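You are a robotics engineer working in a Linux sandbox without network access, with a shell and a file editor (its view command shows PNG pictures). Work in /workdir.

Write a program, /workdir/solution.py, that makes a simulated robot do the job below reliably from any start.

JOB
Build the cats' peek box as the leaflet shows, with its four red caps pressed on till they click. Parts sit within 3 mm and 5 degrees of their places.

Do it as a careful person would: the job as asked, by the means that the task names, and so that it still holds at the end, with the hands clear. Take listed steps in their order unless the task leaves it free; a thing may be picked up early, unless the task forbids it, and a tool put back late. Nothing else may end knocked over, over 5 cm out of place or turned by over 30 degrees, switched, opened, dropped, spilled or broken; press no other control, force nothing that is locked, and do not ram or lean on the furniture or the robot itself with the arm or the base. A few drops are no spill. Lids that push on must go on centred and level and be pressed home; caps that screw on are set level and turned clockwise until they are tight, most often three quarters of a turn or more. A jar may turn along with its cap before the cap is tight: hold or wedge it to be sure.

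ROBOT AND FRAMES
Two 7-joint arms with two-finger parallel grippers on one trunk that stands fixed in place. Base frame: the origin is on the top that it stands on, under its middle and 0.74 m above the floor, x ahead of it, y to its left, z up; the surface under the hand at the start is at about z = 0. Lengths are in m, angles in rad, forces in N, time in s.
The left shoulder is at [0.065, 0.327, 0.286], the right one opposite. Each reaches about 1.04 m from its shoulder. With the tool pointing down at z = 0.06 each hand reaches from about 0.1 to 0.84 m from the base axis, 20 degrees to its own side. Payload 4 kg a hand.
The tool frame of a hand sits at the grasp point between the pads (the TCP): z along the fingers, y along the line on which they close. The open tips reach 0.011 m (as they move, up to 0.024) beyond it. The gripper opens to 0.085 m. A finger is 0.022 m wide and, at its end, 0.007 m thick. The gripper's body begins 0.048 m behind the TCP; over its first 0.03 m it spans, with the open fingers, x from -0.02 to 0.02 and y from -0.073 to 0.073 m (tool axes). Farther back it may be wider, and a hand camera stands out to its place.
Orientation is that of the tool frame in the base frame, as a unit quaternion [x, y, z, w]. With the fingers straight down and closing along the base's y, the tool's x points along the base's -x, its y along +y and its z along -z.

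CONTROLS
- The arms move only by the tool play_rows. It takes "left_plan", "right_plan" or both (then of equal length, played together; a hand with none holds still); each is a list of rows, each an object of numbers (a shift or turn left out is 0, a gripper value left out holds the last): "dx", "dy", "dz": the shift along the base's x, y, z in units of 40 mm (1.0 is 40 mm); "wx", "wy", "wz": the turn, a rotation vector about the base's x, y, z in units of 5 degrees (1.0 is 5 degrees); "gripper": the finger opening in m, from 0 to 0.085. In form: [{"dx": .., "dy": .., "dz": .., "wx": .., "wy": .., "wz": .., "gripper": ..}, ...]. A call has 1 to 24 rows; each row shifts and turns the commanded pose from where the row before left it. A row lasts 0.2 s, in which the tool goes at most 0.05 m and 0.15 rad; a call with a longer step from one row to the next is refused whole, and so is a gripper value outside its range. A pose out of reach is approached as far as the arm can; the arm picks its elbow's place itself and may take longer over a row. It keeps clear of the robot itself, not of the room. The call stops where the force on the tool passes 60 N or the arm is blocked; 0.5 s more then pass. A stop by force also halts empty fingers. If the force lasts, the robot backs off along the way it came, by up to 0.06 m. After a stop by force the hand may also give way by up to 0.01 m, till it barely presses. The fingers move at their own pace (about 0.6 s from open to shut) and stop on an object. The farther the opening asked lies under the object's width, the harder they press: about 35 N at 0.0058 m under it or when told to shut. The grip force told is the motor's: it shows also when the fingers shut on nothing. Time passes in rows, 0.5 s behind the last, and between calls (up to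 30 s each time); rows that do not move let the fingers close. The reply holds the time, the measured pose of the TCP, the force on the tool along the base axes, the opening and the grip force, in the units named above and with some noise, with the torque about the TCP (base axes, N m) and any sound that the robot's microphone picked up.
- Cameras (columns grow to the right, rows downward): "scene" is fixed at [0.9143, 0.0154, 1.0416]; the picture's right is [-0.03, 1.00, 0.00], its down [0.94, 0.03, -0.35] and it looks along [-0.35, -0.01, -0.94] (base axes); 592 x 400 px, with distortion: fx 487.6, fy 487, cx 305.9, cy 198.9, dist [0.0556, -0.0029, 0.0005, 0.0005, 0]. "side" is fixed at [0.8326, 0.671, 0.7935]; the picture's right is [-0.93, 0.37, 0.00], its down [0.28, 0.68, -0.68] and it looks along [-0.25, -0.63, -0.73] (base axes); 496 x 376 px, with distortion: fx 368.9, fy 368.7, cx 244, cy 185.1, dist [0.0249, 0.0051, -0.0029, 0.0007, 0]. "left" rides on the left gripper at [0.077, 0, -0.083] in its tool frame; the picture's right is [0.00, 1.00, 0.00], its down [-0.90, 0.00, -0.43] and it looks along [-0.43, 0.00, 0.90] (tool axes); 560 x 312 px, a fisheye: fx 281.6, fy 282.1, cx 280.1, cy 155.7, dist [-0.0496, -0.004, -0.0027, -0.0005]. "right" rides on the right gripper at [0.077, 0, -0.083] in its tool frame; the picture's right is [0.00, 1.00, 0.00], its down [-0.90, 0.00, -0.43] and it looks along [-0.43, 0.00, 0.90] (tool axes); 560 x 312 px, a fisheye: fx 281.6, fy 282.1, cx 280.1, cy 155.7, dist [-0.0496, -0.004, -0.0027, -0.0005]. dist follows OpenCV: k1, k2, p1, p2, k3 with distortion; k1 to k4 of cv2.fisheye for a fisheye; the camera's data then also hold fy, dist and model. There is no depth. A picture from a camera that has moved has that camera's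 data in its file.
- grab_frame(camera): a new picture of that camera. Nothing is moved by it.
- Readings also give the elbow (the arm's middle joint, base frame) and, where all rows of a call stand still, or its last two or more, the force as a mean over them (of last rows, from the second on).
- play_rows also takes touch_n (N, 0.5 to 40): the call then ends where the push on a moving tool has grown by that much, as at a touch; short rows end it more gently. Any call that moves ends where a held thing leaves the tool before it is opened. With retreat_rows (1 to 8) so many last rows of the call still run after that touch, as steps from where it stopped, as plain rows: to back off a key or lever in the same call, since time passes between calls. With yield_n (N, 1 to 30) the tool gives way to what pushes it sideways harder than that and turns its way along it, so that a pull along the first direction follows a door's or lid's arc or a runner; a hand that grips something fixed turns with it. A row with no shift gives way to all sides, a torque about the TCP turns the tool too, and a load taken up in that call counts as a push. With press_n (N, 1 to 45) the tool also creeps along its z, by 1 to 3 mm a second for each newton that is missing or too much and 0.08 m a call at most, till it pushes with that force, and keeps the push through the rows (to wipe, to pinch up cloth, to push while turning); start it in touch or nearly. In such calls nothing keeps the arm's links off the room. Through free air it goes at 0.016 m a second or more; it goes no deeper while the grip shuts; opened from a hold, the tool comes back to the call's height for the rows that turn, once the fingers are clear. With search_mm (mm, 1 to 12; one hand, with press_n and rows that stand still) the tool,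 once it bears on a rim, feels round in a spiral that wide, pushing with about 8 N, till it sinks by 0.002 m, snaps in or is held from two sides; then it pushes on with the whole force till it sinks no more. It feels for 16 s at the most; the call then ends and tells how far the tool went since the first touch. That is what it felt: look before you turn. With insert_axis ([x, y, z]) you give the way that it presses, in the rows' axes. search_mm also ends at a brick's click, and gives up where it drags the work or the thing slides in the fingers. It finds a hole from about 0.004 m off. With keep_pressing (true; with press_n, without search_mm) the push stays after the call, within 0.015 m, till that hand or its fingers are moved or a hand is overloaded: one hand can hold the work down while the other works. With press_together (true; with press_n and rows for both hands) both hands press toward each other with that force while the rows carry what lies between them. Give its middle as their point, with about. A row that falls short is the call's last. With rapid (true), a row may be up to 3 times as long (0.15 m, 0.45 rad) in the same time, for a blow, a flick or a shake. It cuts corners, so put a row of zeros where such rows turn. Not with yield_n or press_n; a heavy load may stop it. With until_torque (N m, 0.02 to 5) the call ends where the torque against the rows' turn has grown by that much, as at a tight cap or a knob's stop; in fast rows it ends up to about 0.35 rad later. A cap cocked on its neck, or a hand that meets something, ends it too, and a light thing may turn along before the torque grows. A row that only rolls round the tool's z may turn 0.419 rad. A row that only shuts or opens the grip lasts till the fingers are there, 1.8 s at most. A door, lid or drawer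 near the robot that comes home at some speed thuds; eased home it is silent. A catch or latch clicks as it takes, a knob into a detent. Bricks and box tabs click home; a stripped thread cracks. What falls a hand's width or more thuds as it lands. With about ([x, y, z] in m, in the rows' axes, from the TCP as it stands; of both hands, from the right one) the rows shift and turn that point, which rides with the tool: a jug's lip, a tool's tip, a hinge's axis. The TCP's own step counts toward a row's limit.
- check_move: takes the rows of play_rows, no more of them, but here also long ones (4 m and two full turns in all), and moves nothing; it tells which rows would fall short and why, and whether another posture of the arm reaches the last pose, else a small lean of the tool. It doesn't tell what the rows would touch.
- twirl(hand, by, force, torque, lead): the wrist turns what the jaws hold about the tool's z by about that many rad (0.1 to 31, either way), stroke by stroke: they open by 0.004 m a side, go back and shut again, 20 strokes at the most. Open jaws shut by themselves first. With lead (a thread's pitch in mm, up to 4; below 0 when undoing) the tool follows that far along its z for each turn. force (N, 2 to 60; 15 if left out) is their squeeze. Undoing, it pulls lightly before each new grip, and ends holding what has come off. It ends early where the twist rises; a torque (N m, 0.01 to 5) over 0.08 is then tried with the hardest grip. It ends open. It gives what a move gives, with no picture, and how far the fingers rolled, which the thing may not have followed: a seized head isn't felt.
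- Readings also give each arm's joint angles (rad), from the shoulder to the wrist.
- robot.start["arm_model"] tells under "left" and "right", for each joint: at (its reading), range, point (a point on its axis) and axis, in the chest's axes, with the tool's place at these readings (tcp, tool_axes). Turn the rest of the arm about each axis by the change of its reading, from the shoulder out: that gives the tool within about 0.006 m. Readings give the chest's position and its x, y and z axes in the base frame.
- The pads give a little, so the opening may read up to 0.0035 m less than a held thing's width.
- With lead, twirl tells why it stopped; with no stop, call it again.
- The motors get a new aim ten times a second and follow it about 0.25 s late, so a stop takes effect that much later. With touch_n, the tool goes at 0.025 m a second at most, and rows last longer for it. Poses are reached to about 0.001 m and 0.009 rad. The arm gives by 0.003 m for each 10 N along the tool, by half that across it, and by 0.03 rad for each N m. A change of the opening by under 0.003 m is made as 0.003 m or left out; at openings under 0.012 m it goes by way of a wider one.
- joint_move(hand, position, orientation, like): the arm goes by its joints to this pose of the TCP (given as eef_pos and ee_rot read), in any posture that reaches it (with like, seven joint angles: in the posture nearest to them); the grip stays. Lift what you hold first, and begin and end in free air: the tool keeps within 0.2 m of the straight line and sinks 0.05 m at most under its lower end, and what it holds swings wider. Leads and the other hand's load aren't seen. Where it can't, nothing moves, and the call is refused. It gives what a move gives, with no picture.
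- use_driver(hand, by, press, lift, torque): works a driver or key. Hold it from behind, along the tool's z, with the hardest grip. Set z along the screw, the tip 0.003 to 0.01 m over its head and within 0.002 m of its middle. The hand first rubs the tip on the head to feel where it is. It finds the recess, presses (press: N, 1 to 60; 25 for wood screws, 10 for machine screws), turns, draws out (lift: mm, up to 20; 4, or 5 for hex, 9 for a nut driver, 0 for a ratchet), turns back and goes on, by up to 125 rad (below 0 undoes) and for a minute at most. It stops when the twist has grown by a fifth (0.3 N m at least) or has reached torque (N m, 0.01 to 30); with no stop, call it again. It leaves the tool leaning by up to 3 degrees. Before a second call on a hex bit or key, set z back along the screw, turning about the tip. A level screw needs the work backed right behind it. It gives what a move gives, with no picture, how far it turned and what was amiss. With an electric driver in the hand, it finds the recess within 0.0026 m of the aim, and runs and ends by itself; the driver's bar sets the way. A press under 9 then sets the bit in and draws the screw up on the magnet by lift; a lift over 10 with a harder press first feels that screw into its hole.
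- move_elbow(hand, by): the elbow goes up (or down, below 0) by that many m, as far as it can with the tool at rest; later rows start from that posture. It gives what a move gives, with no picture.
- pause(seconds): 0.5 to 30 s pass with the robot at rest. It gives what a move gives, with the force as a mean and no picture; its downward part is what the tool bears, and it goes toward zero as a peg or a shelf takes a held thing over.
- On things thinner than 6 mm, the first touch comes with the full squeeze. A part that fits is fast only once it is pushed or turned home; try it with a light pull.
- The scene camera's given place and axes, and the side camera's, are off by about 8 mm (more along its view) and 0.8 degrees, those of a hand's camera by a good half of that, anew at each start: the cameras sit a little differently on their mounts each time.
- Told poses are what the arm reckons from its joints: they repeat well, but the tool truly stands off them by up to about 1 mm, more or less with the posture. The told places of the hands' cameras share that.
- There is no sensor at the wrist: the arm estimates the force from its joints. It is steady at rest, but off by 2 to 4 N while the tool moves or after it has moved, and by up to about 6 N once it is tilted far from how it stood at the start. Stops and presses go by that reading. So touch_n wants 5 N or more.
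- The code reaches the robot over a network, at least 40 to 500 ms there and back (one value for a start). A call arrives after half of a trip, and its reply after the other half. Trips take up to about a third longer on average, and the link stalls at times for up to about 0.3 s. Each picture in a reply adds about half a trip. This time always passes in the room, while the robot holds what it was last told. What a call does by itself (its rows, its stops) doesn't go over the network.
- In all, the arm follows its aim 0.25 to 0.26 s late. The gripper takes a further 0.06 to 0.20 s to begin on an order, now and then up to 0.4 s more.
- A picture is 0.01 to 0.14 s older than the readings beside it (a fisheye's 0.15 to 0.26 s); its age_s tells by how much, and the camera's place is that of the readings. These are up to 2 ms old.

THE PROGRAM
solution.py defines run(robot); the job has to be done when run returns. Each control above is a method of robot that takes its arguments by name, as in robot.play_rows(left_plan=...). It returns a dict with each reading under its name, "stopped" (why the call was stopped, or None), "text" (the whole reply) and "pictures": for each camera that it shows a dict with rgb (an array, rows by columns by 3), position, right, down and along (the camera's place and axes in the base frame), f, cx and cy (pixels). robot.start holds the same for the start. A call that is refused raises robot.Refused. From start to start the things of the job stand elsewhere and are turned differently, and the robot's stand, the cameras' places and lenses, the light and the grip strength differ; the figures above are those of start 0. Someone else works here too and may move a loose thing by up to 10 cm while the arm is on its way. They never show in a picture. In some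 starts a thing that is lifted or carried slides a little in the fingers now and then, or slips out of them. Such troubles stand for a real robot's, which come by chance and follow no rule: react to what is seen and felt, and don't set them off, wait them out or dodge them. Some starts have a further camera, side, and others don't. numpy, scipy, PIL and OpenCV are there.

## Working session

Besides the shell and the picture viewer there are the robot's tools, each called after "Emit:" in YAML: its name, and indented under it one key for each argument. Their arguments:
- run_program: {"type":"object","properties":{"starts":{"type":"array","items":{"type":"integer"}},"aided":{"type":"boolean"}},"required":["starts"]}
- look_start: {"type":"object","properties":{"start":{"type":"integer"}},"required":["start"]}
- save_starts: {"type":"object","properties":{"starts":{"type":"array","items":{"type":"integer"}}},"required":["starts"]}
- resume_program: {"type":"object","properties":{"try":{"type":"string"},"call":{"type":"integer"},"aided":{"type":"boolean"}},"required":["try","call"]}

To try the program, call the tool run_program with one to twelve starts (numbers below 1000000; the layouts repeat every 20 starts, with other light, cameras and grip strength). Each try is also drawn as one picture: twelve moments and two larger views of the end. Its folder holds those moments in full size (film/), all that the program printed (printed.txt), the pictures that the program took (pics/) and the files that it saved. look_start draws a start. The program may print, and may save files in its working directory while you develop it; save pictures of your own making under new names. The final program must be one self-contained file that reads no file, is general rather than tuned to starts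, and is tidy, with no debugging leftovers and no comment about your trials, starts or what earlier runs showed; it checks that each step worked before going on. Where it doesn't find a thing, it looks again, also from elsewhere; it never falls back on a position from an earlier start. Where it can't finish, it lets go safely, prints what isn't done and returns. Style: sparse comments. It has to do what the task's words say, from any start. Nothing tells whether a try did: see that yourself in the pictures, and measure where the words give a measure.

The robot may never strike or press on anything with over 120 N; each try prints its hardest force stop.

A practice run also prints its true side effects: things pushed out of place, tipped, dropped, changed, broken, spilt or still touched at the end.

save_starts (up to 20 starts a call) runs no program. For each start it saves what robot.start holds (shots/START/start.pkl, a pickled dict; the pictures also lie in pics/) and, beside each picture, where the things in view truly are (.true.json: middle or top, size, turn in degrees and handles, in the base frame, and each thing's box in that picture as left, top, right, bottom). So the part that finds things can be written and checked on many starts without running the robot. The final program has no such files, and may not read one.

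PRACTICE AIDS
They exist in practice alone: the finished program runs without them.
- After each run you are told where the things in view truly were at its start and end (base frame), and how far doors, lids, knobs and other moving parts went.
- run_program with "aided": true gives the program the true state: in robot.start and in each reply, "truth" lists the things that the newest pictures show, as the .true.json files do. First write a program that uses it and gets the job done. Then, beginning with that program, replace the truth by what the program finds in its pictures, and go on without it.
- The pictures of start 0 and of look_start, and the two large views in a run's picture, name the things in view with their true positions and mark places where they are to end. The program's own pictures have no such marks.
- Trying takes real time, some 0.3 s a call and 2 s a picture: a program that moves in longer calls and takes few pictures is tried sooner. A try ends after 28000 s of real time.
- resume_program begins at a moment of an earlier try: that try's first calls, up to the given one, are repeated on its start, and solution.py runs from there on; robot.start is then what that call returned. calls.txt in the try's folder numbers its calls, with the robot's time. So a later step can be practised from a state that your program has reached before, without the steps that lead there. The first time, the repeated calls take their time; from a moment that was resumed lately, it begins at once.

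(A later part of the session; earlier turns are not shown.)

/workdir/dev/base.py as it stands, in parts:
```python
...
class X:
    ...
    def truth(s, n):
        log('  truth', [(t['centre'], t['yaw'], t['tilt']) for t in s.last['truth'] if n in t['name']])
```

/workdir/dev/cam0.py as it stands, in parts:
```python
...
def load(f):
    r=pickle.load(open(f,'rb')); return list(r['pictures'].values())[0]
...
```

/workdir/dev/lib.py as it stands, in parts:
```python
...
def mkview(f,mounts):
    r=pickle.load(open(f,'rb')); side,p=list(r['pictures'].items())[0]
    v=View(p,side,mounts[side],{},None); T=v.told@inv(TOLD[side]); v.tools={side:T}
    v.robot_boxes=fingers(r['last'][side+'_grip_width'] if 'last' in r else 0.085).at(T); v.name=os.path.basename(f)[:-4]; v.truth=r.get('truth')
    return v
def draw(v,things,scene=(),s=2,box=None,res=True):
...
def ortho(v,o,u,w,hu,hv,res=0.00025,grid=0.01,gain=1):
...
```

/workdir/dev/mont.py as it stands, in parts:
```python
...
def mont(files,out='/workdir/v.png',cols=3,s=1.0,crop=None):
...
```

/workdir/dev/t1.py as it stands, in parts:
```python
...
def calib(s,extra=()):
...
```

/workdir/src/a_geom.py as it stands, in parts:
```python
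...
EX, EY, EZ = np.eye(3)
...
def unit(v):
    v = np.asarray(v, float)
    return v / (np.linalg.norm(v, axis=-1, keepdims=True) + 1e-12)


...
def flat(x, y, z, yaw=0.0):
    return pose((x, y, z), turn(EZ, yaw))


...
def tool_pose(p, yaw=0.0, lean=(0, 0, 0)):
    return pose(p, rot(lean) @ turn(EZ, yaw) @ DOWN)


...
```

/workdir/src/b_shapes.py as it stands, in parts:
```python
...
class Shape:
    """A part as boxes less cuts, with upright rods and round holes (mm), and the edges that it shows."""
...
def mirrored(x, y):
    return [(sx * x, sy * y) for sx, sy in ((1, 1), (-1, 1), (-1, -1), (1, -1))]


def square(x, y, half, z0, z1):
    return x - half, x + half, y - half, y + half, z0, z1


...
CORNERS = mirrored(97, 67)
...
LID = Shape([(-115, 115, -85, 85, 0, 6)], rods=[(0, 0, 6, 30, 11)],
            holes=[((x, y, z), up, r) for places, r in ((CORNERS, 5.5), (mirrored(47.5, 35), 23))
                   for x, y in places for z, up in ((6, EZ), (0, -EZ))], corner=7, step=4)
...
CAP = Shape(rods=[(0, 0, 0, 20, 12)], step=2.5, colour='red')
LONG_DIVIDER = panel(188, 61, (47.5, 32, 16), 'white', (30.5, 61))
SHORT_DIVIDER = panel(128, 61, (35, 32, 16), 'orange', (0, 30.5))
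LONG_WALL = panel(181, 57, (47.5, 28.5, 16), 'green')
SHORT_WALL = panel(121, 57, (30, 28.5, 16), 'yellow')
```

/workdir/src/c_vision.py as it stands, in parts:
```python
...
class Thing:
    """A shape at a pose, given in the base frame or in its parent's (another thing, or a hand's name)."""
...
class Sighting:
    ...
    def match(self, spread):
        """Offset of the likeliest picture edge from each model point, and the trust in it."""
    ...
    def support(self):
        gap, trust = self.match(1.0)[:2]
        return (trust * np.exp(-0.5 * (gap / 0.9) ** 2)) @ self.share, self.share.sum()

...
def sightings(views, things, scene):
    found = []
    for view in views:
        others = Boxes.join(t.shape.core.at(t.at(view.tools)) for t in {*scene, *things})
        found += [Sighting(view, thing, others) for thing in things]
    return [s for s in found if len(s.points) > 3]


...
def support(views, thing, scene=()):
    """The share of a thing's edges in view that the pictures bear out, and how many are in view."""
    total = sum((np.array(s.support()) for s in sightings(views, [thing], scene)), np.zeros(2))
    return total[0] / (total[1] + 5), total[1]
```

View /workdir/v2.png

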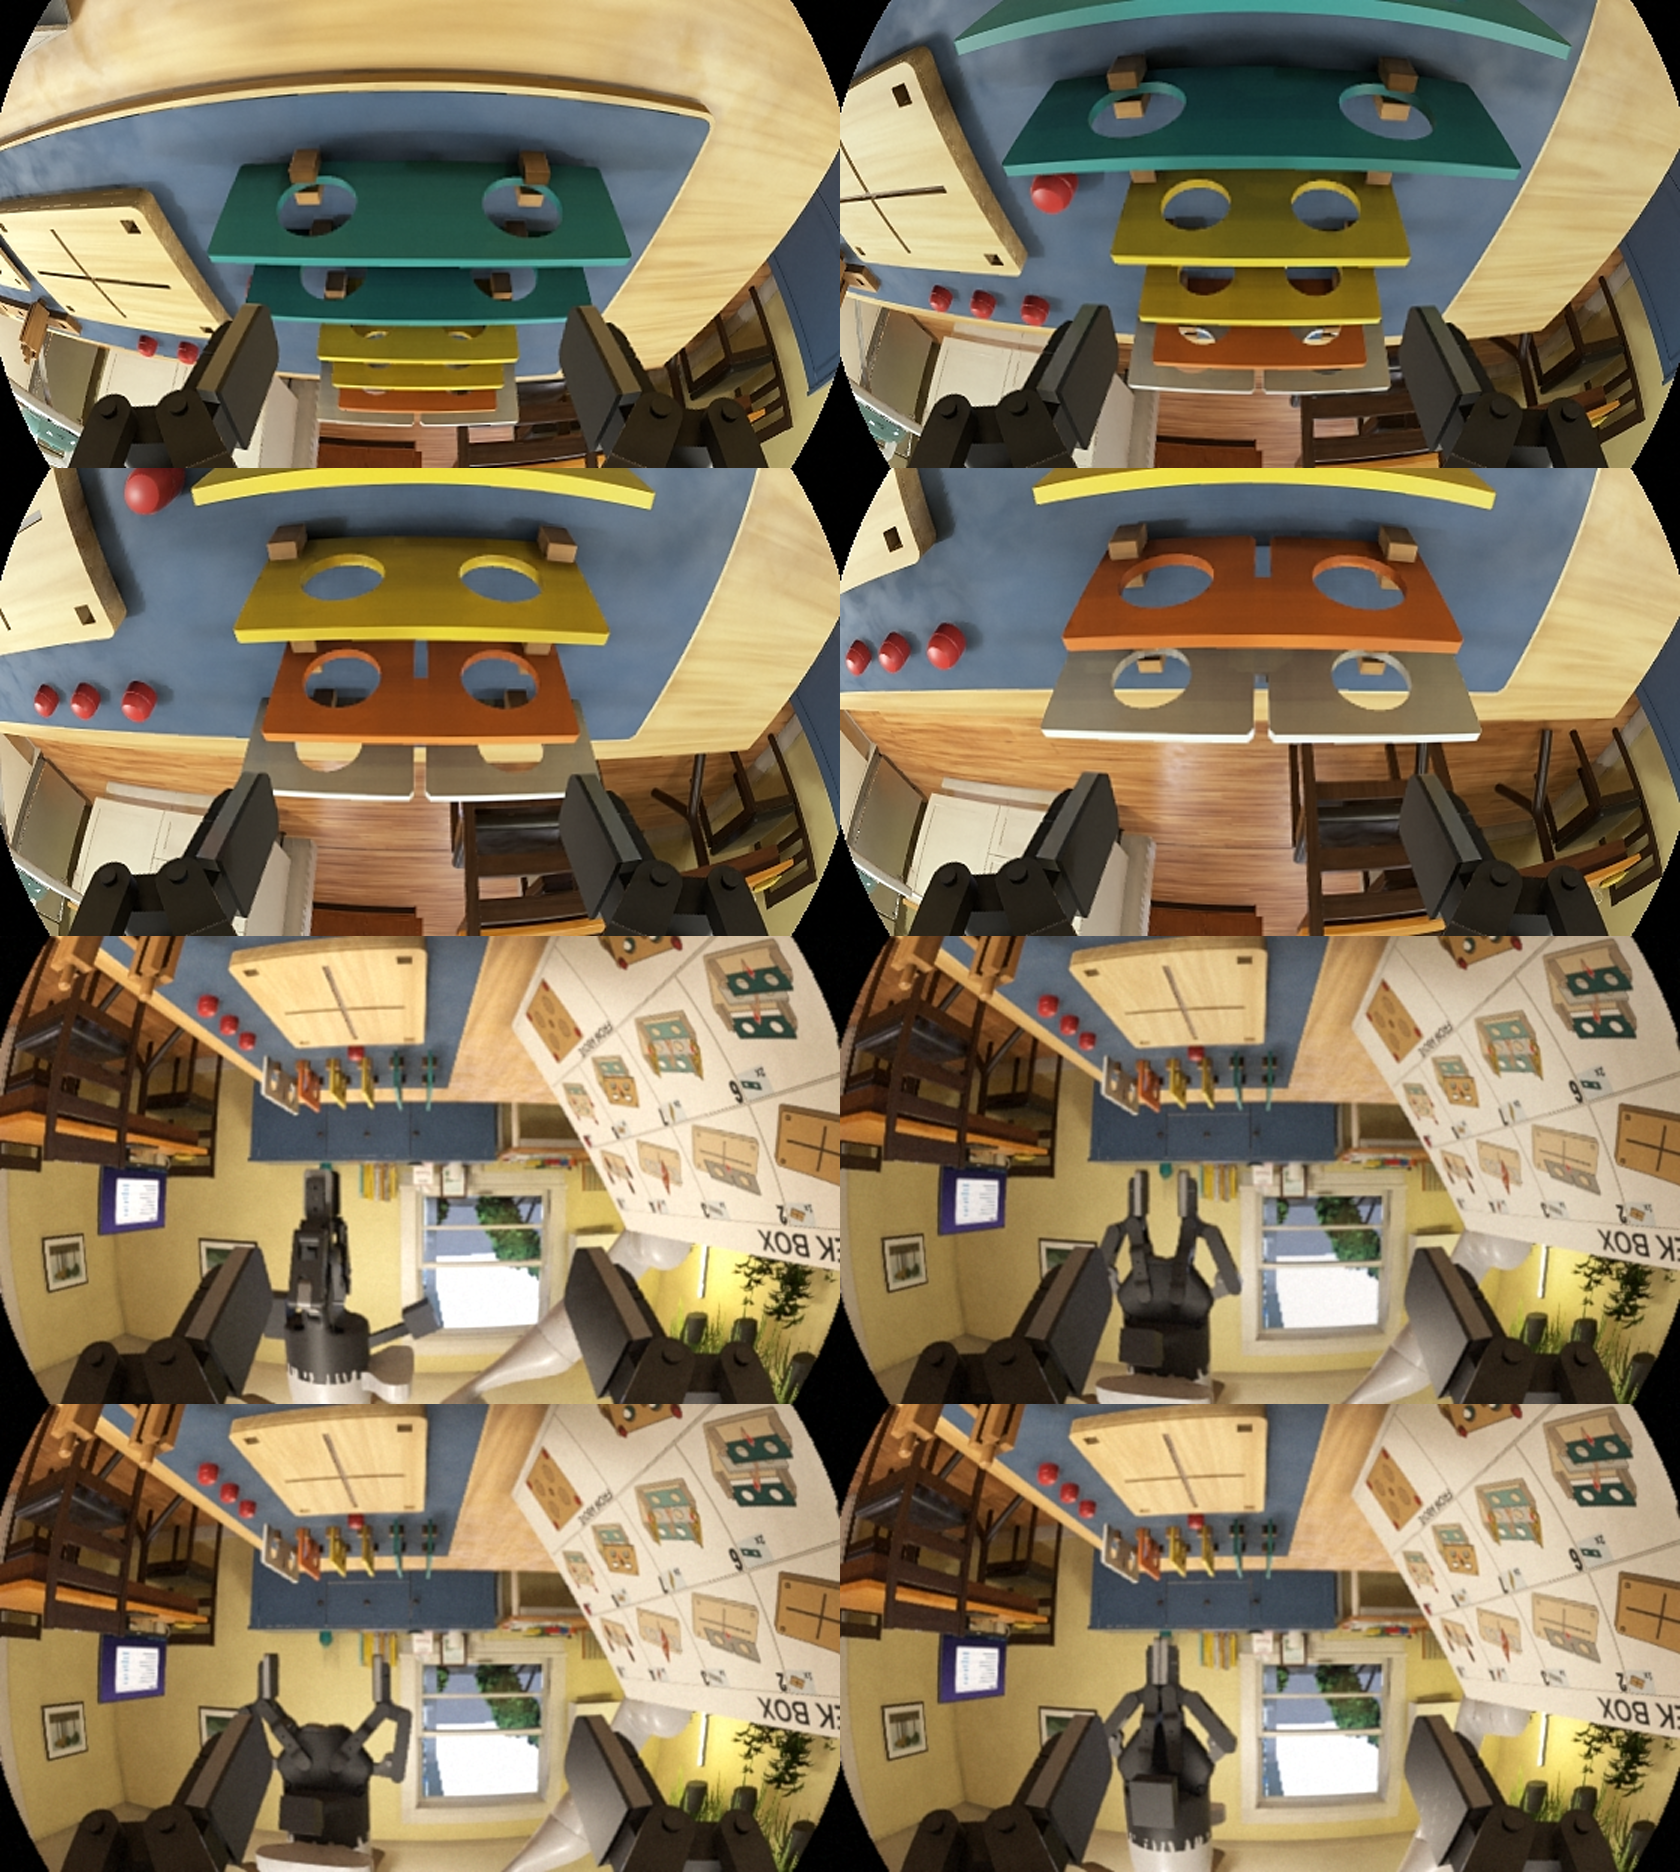

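View /workdir/v.png

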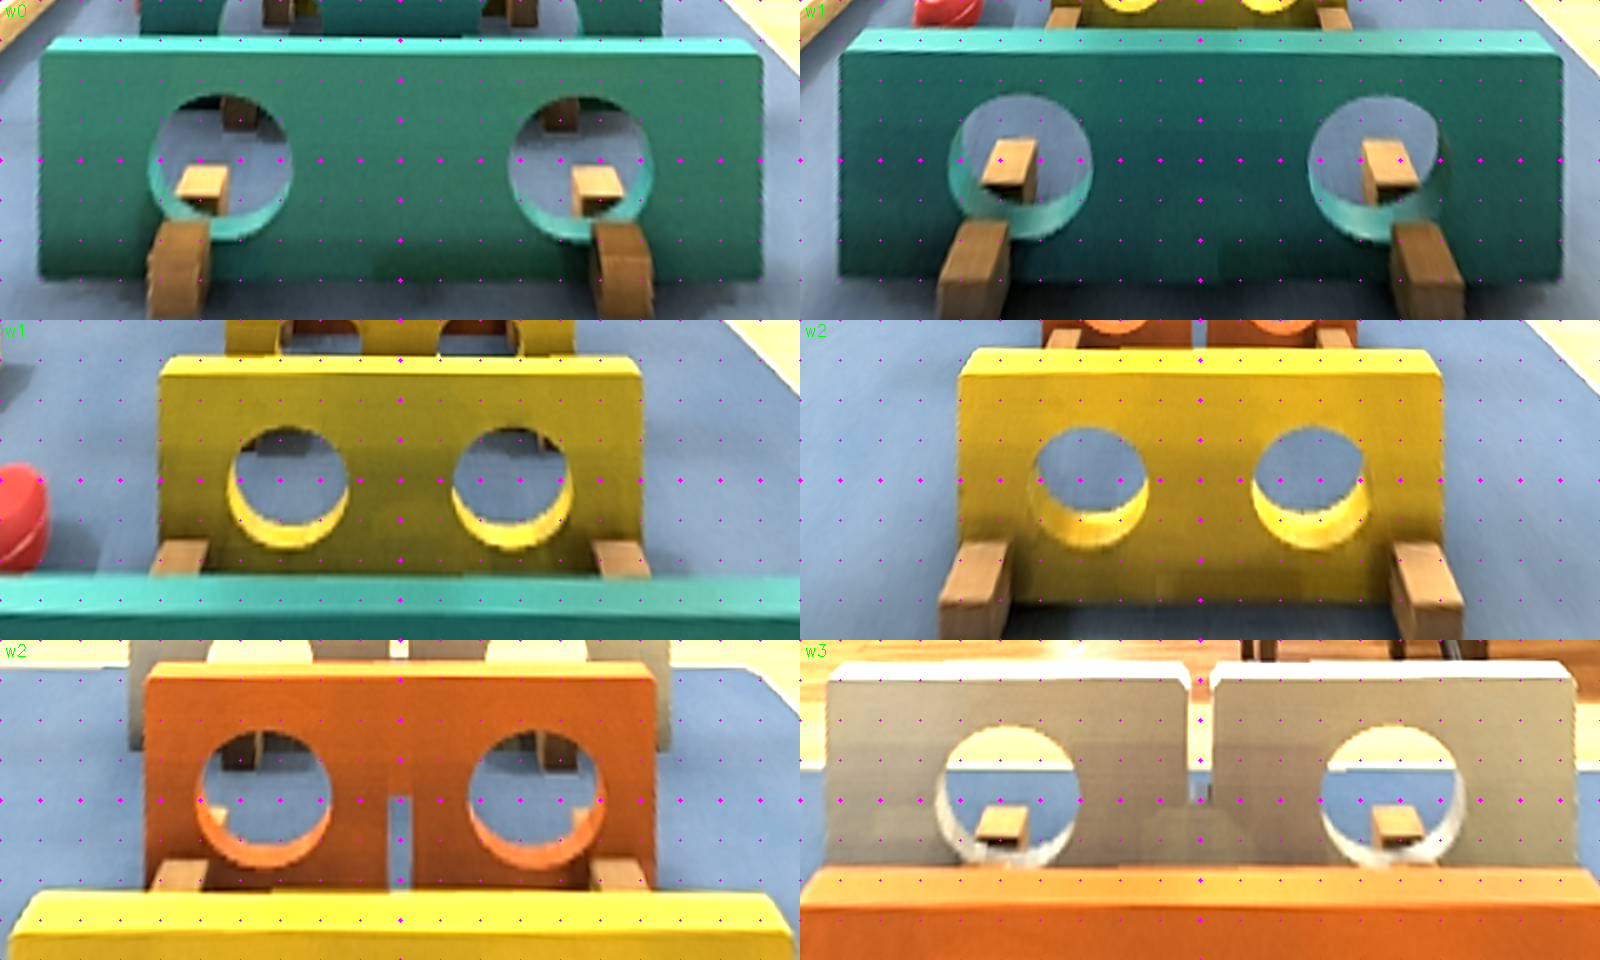

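```bash
cd /workdir && cat > dev/t2.py <<'E'
exec(open('/workdir/dev/t1.py').read().split("if __name__")[0])
fx,fy,mounts,views,things,db=calib(116)
ims=[]
for i in range(4):
    f=f'runs/009_start116/g{i}.pkl'; v=mkview(f,mounts)
    T=tool_pose((0.5,0.12,0.22),(0,90,90,270)[i])
    ims.append(ortho(v,T[:3,3]+0.07*EZ,EX,-EZ,0.12,0.11,res=0.0005,gain=1.6))
mont(ims,cols=4,out='v2.png')
fx,fy,mounts,views,things,db=calib(111)
V={v.name:v for v in views}
ims=[ortho(V['sL4'],(fx+0.03,fy+0.275,0.024),EY,EX,0.16,0.19,res=0.0005), ortho(V['sR4'],(fx+0.03,fy-0.285,0.02),EY,EX,0.16,0.19,res=0.0005), ortho(V['sR1'],(fx+0.03,fy-0.285,0.01),EY,EX,0.16,0.19,res=0.0005)]
mont(ims,cols=3)
E
python3 dev/t2.py
```

```text
(no output)
```

View /workdir/v2.png

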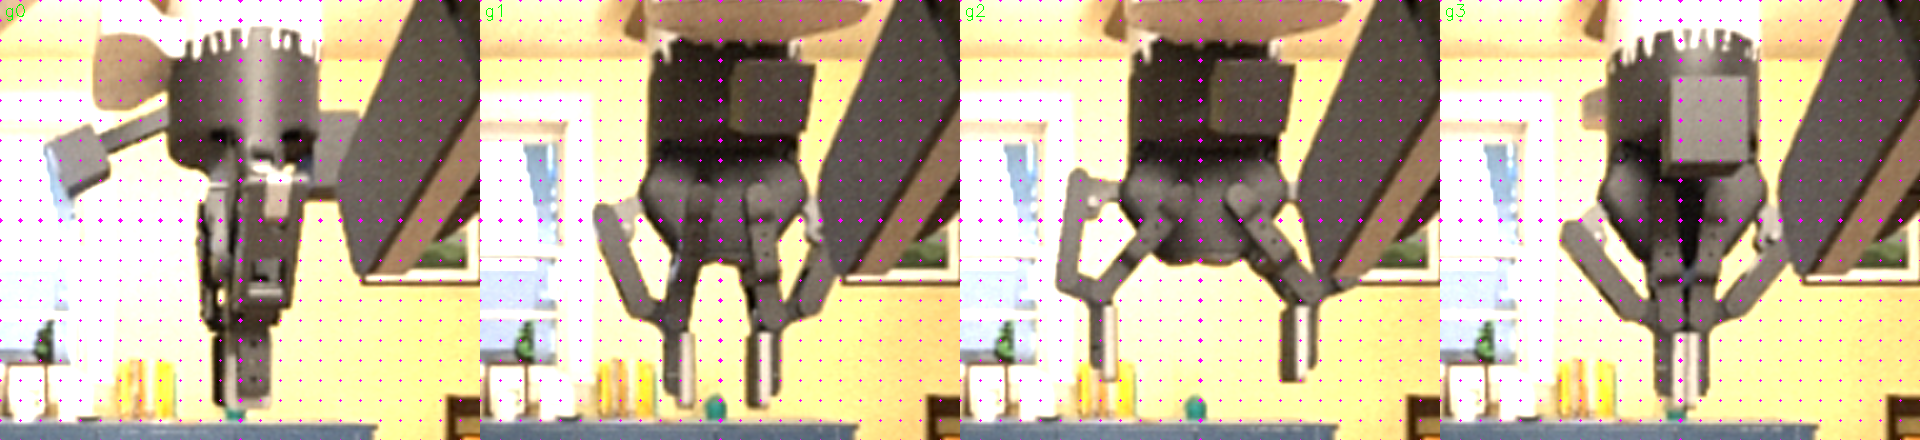

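View /workdir/v.png

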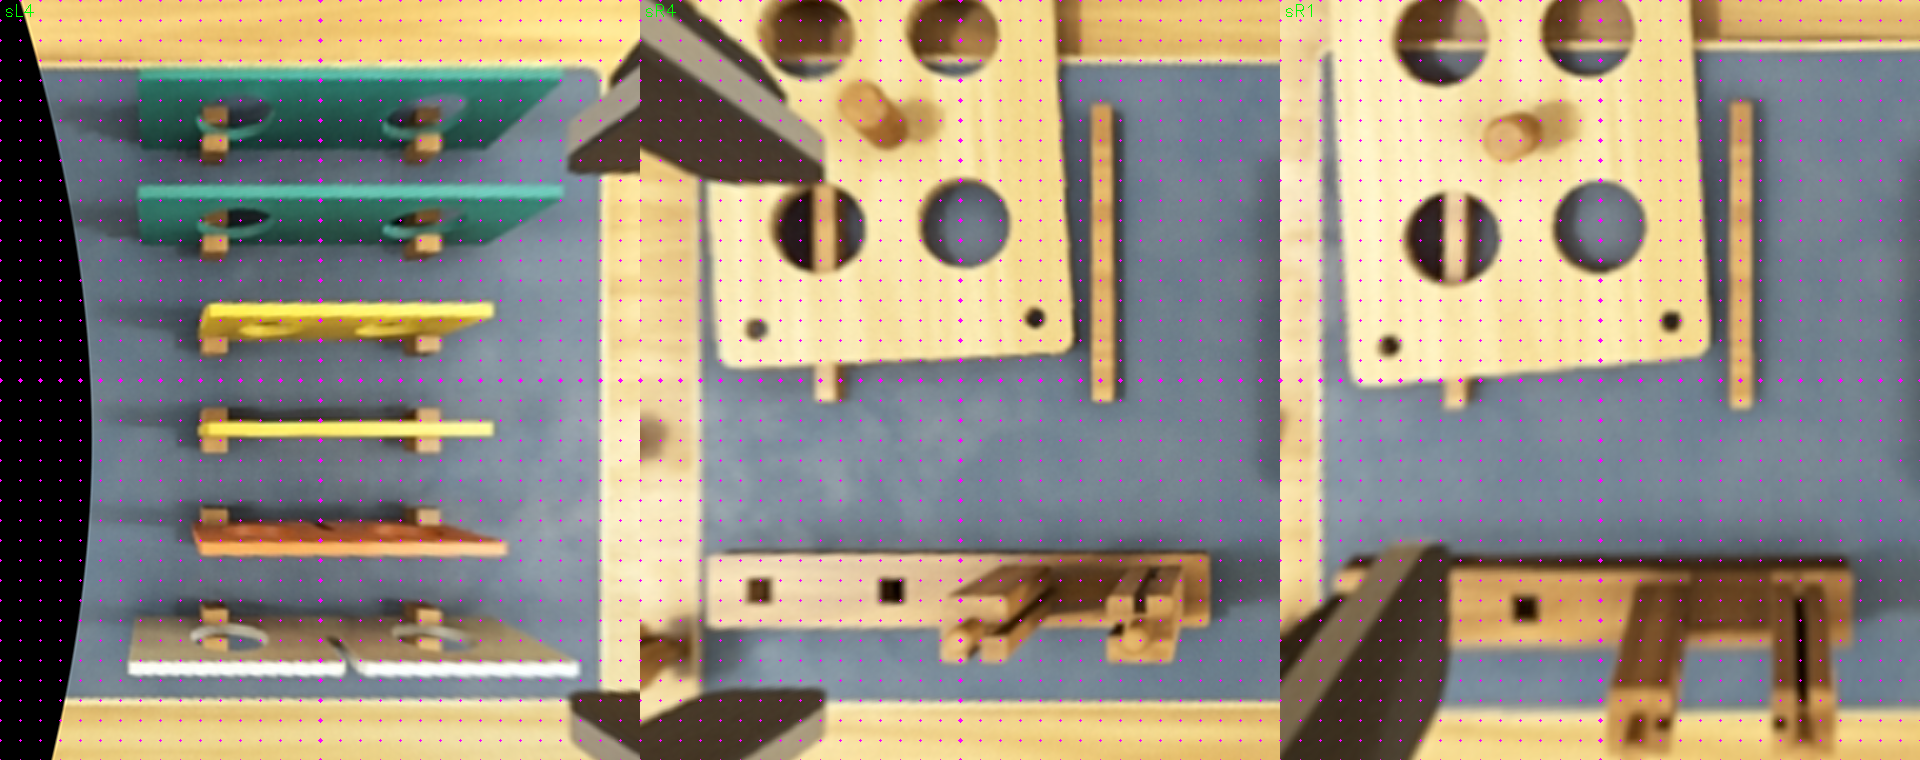

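```bash
cd /workdir && python3 - <<'E'
s=open('src/b_shapes.py').read()
s=s.replace("(47.5, 32, 16), 'white'","(48, 30.5, 18), 'white'").replace("(35, 32, 16), 'orange'","(34, 30.5, 17), 'orange'").replace("(47.5, 28.5, 16), 'green'","(45, 28.5, 18), 'green'").replace("(30, 28.5, 16), 'yellow'","(28, 28.5, 15), 'yellow'")
open('src/b_shapes.py','w').write(s)
E
cat > dev/t3.py <<'E'
exec(open('/workdir/dev/t1.py').read().split("if __name__")[0])
def tune(name,make,P,cases,step=0.4,rounds=2):
    def score(P):
        sh=make(**P); tot=np.zeros(2)
        for views,T,scene in cases:
            th=Thing('x',sh,T)
            for s in sightings(views,[th],scene):
                gap,trust=s.match(1.0)[:2]; tot+=(trust*np.exp(-0.5*(gap/0.7)**2))@s.share, s.share.sum()
        return tot[0]/tot[1]
    for r in range(rounds):
        for k in P:
            xs=np.arange(-3,4)*step*(2 if r==0 else 1); ys=np.array([score({**P,k:P[k]+x}) for x in xs])
            w=np.maximum(ys-ys.min()-0.6*np.ptp(ys),0); P[k]=round(P[k]+float(xs@w/(w.sum()+1e-12)),2)
    print(name,P,round(score(P),3),flush=True); return P
C=[calib(s,e) for s,e in ((111,()),(116,('w0','w1','w2','w3')),(115,[f'c{i}' for i in range(12)]))]
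def board(hx,hy,rim,cx,cy): return Shape([(cx-hx,cx+hx,cy-hy,cy+hy,9,10),(cx-hx-rim,cx+hx+rim,cy-hy-rim,cy+hy+rim,0,9)],corner=12,step=12)
tune('board',board,dict(hx=165,hy=417,rim=4,cx=30,cy=-4),[(c[3],flat(c[0],c[1],0),c[4]) for c in C],step=0.8,rounds=3)
def rack(cx,cy,hx,hy,top,s,p): return Shape([(cx-hx,cx+hx,cy-hy,cy+hy,10,top)],[square(cx,cy+k*p,s,11,top) for k in (-1.5,-.5,.5,1.5)],step=5)
tune('rack',rack,dict(cx=135,cy=-286,hx=18,hy=125,top=22,s=6.25,p=66),[(c[3],flat(c[0],c[1],0),c[4]) for c in C])
def bear(cx,cy,hx,dy,hy): return Shape([(cx-hx,cx+hx,cy+s*dy-hy,cy+s*dy+hy,10,18) for s in (-1,1)],step=5)
tune('bear',bear,dict(cx=-35,cy=-285,hx=75,dy=69,hy=5),[(c[3],flat(c[0],c[1],0),c[4]+[Thing('l',LID,flat(c[0]-.09,c[1]-.32,.018,3))]) for c in C[:1]])
def hold(dy,hy,a,b,top): return Shape([(x+s*a,x+s*b,275+t*dy-hy,275+t*dy+hy,10,top) for x in range(-95,156,50) for s in (-1,1) for t in (-1,1)],step=4)
tune('hold',hold,dict(dy=53.5,hy=6,a=3,b=11,top=24),[([v for v in c[3] if v.name[:2] in('sL','w0','w1','w2','w3')],flat(c[0],c[1],0),c[4]) for c in C[1:2]])
def fl(s,gl,gs,gw): return Shape([(-115,115,-85,85,0,16)],[square(x,y,s,4,16) for x,y in CORNERS]+[(-gl,gl,-gw,gw,12,16),(-gw,gw,-gs,gs,12,16)],corner=7,step=4)
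tune('floor',fl,dict(s=6.25,gl=94.5,gs=64.5,gw=2.8),[([v for v in c[3] if v.name[0]=='f'],c[4][0].local,()) for c in C],step=0.2)
def lid(kr,pr,hr,hx,hy): return Shape([(-115,115,-85,85,0,6)],rods=[(0,0,6,30,kr)],holes=[((x,y,z),up,r) for places,r in ((CORNERS,pr),(mirrored(hx,hy),hr)) for x,y in places for z,up in ((6,EZ),(0,-EZ))],corner=7,step=4)
tune('lid',lid,dict(kr=11,pr=5.5,hr=23,hx=47.5,hy=35),[([v for v in c[3] if v.name in('c9','c10','c11')],c[4][-1].local,()) for c in C[2:]],step=0.3)
fx,fy,mounts,views,things,db=C[2]; V={v.name:v for v in views}
print([t for t in pickle.load(open('runs/009_start115/truth.pkl','rb'))[2] if 'post' in t['name']])
pickle.dump(C[2],open('/tmp/c115.pkl','wb'))
E
time python3 dev/t3.py
```

```text
board {'hx': 165.59, 'hy': 421.43, 'rim': -1.2, 'cx': 29.91, 'cy': -3.92} 0.705
rack {'cx': 135.01, 'cy': -285.6, 'hx': 18.14, 'hy': 124.87, 'top': 21.78, 's': 6.11, 'p': 66.07} 0.72
bear {'cx': -34.77, 'cy': -283.49, 'hx': 74.54, 'dy': 69.02, 'hy': 4.96} 0.75
hold {'dy': 53.11, 'hy': 5.66, 'a': 1.95, 'b': 10.94, 'top': 25.63} 0.719
floor {'s': 6.21, 'gl': 94.09, 'gs': 64.2, 'gw': 2.74} 0.926
lid {'kr': 10.58, 'pr': 5.19, 'hr': 22.74, 'hx': 47.96, 'hy': 34.9} 0.901
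[{'name': 'corner post', 'centre': [0.625, -0.435, 0.052], 'size': [0.026, 0.026, 0.084], 'yaw': 75.0, 'tilt': 0, 'foot_top_z': [0.01, 0.094]}, {'name': 'corner post', 'centre': [0.567, -0.523, 0.013], 'size': [0.026, 0.026, 0.084], 'yaw': -161.0, 'tilt': 90, 'foot_top_z': [0.0, 0.026]}, {'name': 'corner post', 'centre': [0.585, -0.273, 0.053], 'size': [0.026, 0.026, 0.084], 'yaw': 0.0, 'tilt': 0, 'foot_top_z': [0.011, 0.095]}, {'name': 'corner post', 'centre': [0.585, -0.207, 0.053], 'size': [0.026, 0.026, 0.084], 'yaw': -180.0, 'tilt': 0, 'foot_top_z': [0.011, 0.095]}, {'name': 'post cap', 'centre': [0.598, -0.11, 0.02], 'size': [0.024, 0.024, 0.02], 'yaw': 90.0, 'tilt': 0, 'foot_top_z': [0.01, 0.03]}, {'name': 'post cap', 'centre': [0.598, -0.05, 0.02], 'size': [0.024, 0.024, 0.02], 'yaw': 90.0, 'tilt': 0, 'foot_top_z': [0.01, 0.03]}, {'name': 'post cap', 'centre': [0.598, 0.01, 0.02], 'size': [0.024, 0.024, 0.02], 'yaw': 90.0, 'tilt': 0, 'foot_top_z': [0.01, 0.03]}, {'name': 'post cap', 'centre': [0.598, 0.07, 0.02], 'size': [0.024, 0.024, 0.02], 'yaw': 90.0, 'tilt': 0, 'foot_top_z': [0.01, 0.03]}]
real	0m40.363s
user	0m40.631s
sys	0m0.320s
```

```bash
cd /workdir && cat > dev/t2.py <<'E'
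exec(open('/workdir/dev/t1.py').read().split("if __name__")[0])
fx,fy,mounts,views,things,db=pickle.load(open('/tmp/c115.pkl','rb')); V={v.name:v for v in views}
posts=[Thing('a',POST,flat(.585,-.273,.011,180)),Thing('b',POST,flat(.585,-.207,.011,0))]
caps=[Thing('c',CAP,flat(.598,y,.01)) for y in (-.11,-.05,.01,.07)]
for k in range(4):
  for p in posts:
    q=Thing('q',POST,p.local@flat(0,0,0,90*k)); print(k,support([V[f'c{i}'] for i in range(4)],q,[x for x in posts if x is not p]))
mont([draw(V[f'c{i}'],posts,s=4,box=(None,200 if i%2==0 else 100,120 if i%2==0 else 200)) for i in (0,2)]+[draw(V[f'c{i}'],caps,s=4,box=(None,200,120)) for i in (4,5)],cols=2,out='v2.png')
r=pickle.load(open('runs/009_start109/sL3.pkl','rb'))['pictures']['left']['rgb']
ims=[ortho(V['c4'],(.598,.07,.02),unit((1,-0.62,0)),unit(np.cross(unit((1,-0.62,0)),unit(V['c4'].eye()[:3,3]-(.598,.07,.02)))),0.025,0.025,res=0.0001,grid=0.005),
 ortho(V['c4'],(.598,-.05,.02),EY,unit(np.cross(EY,unit(V['c4'].eye()[:3,3]-(.598,-.05,.02)))),0.025,0.025,res=0.0001,grid=0.005)]
fx,fy,mounts,views,things,db=calib(116,['w0','w1','w2','w3']); V={v.name:v for v in views}
c=np.array((.648,.27,.02)); e=unit(V['w3'].eye()[:3,3]-c); u=unit(np.cross(EZ,e)); print(np.degrees(np.arcsin(e[2])))
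ims.append(ortho(V['w3'],c,u,np.cross(u,e),0.025,0.025,res=0.0001,grid=0.005))
mont(ims,cols=3)
E
python3 dev/t2.py
```

```text
0 (np.float64(0.46942755950258275), np.float64(397.8014193035947))
0 (np.float64(0.4846547562070765), np.float64(409.5985556257272))
1 (np.float64(0.5364529250912191), np.float64(398.04959843522005))
1 (np.float64(0.5596333329083024), np.float64(408.70508234230806))
2 (np.float64(0.6202720022743435), np.float64(467.4646745593234))
2 (np.float64(0.626603222716689), np.float64(409.62744680305445))
3 (np.float64(0.5608373121191216), np.float64(468.26814336083606))
3 (np.float64(0.5562732630968169), np.float64(409.54949058003547))
32.56967152953889
```

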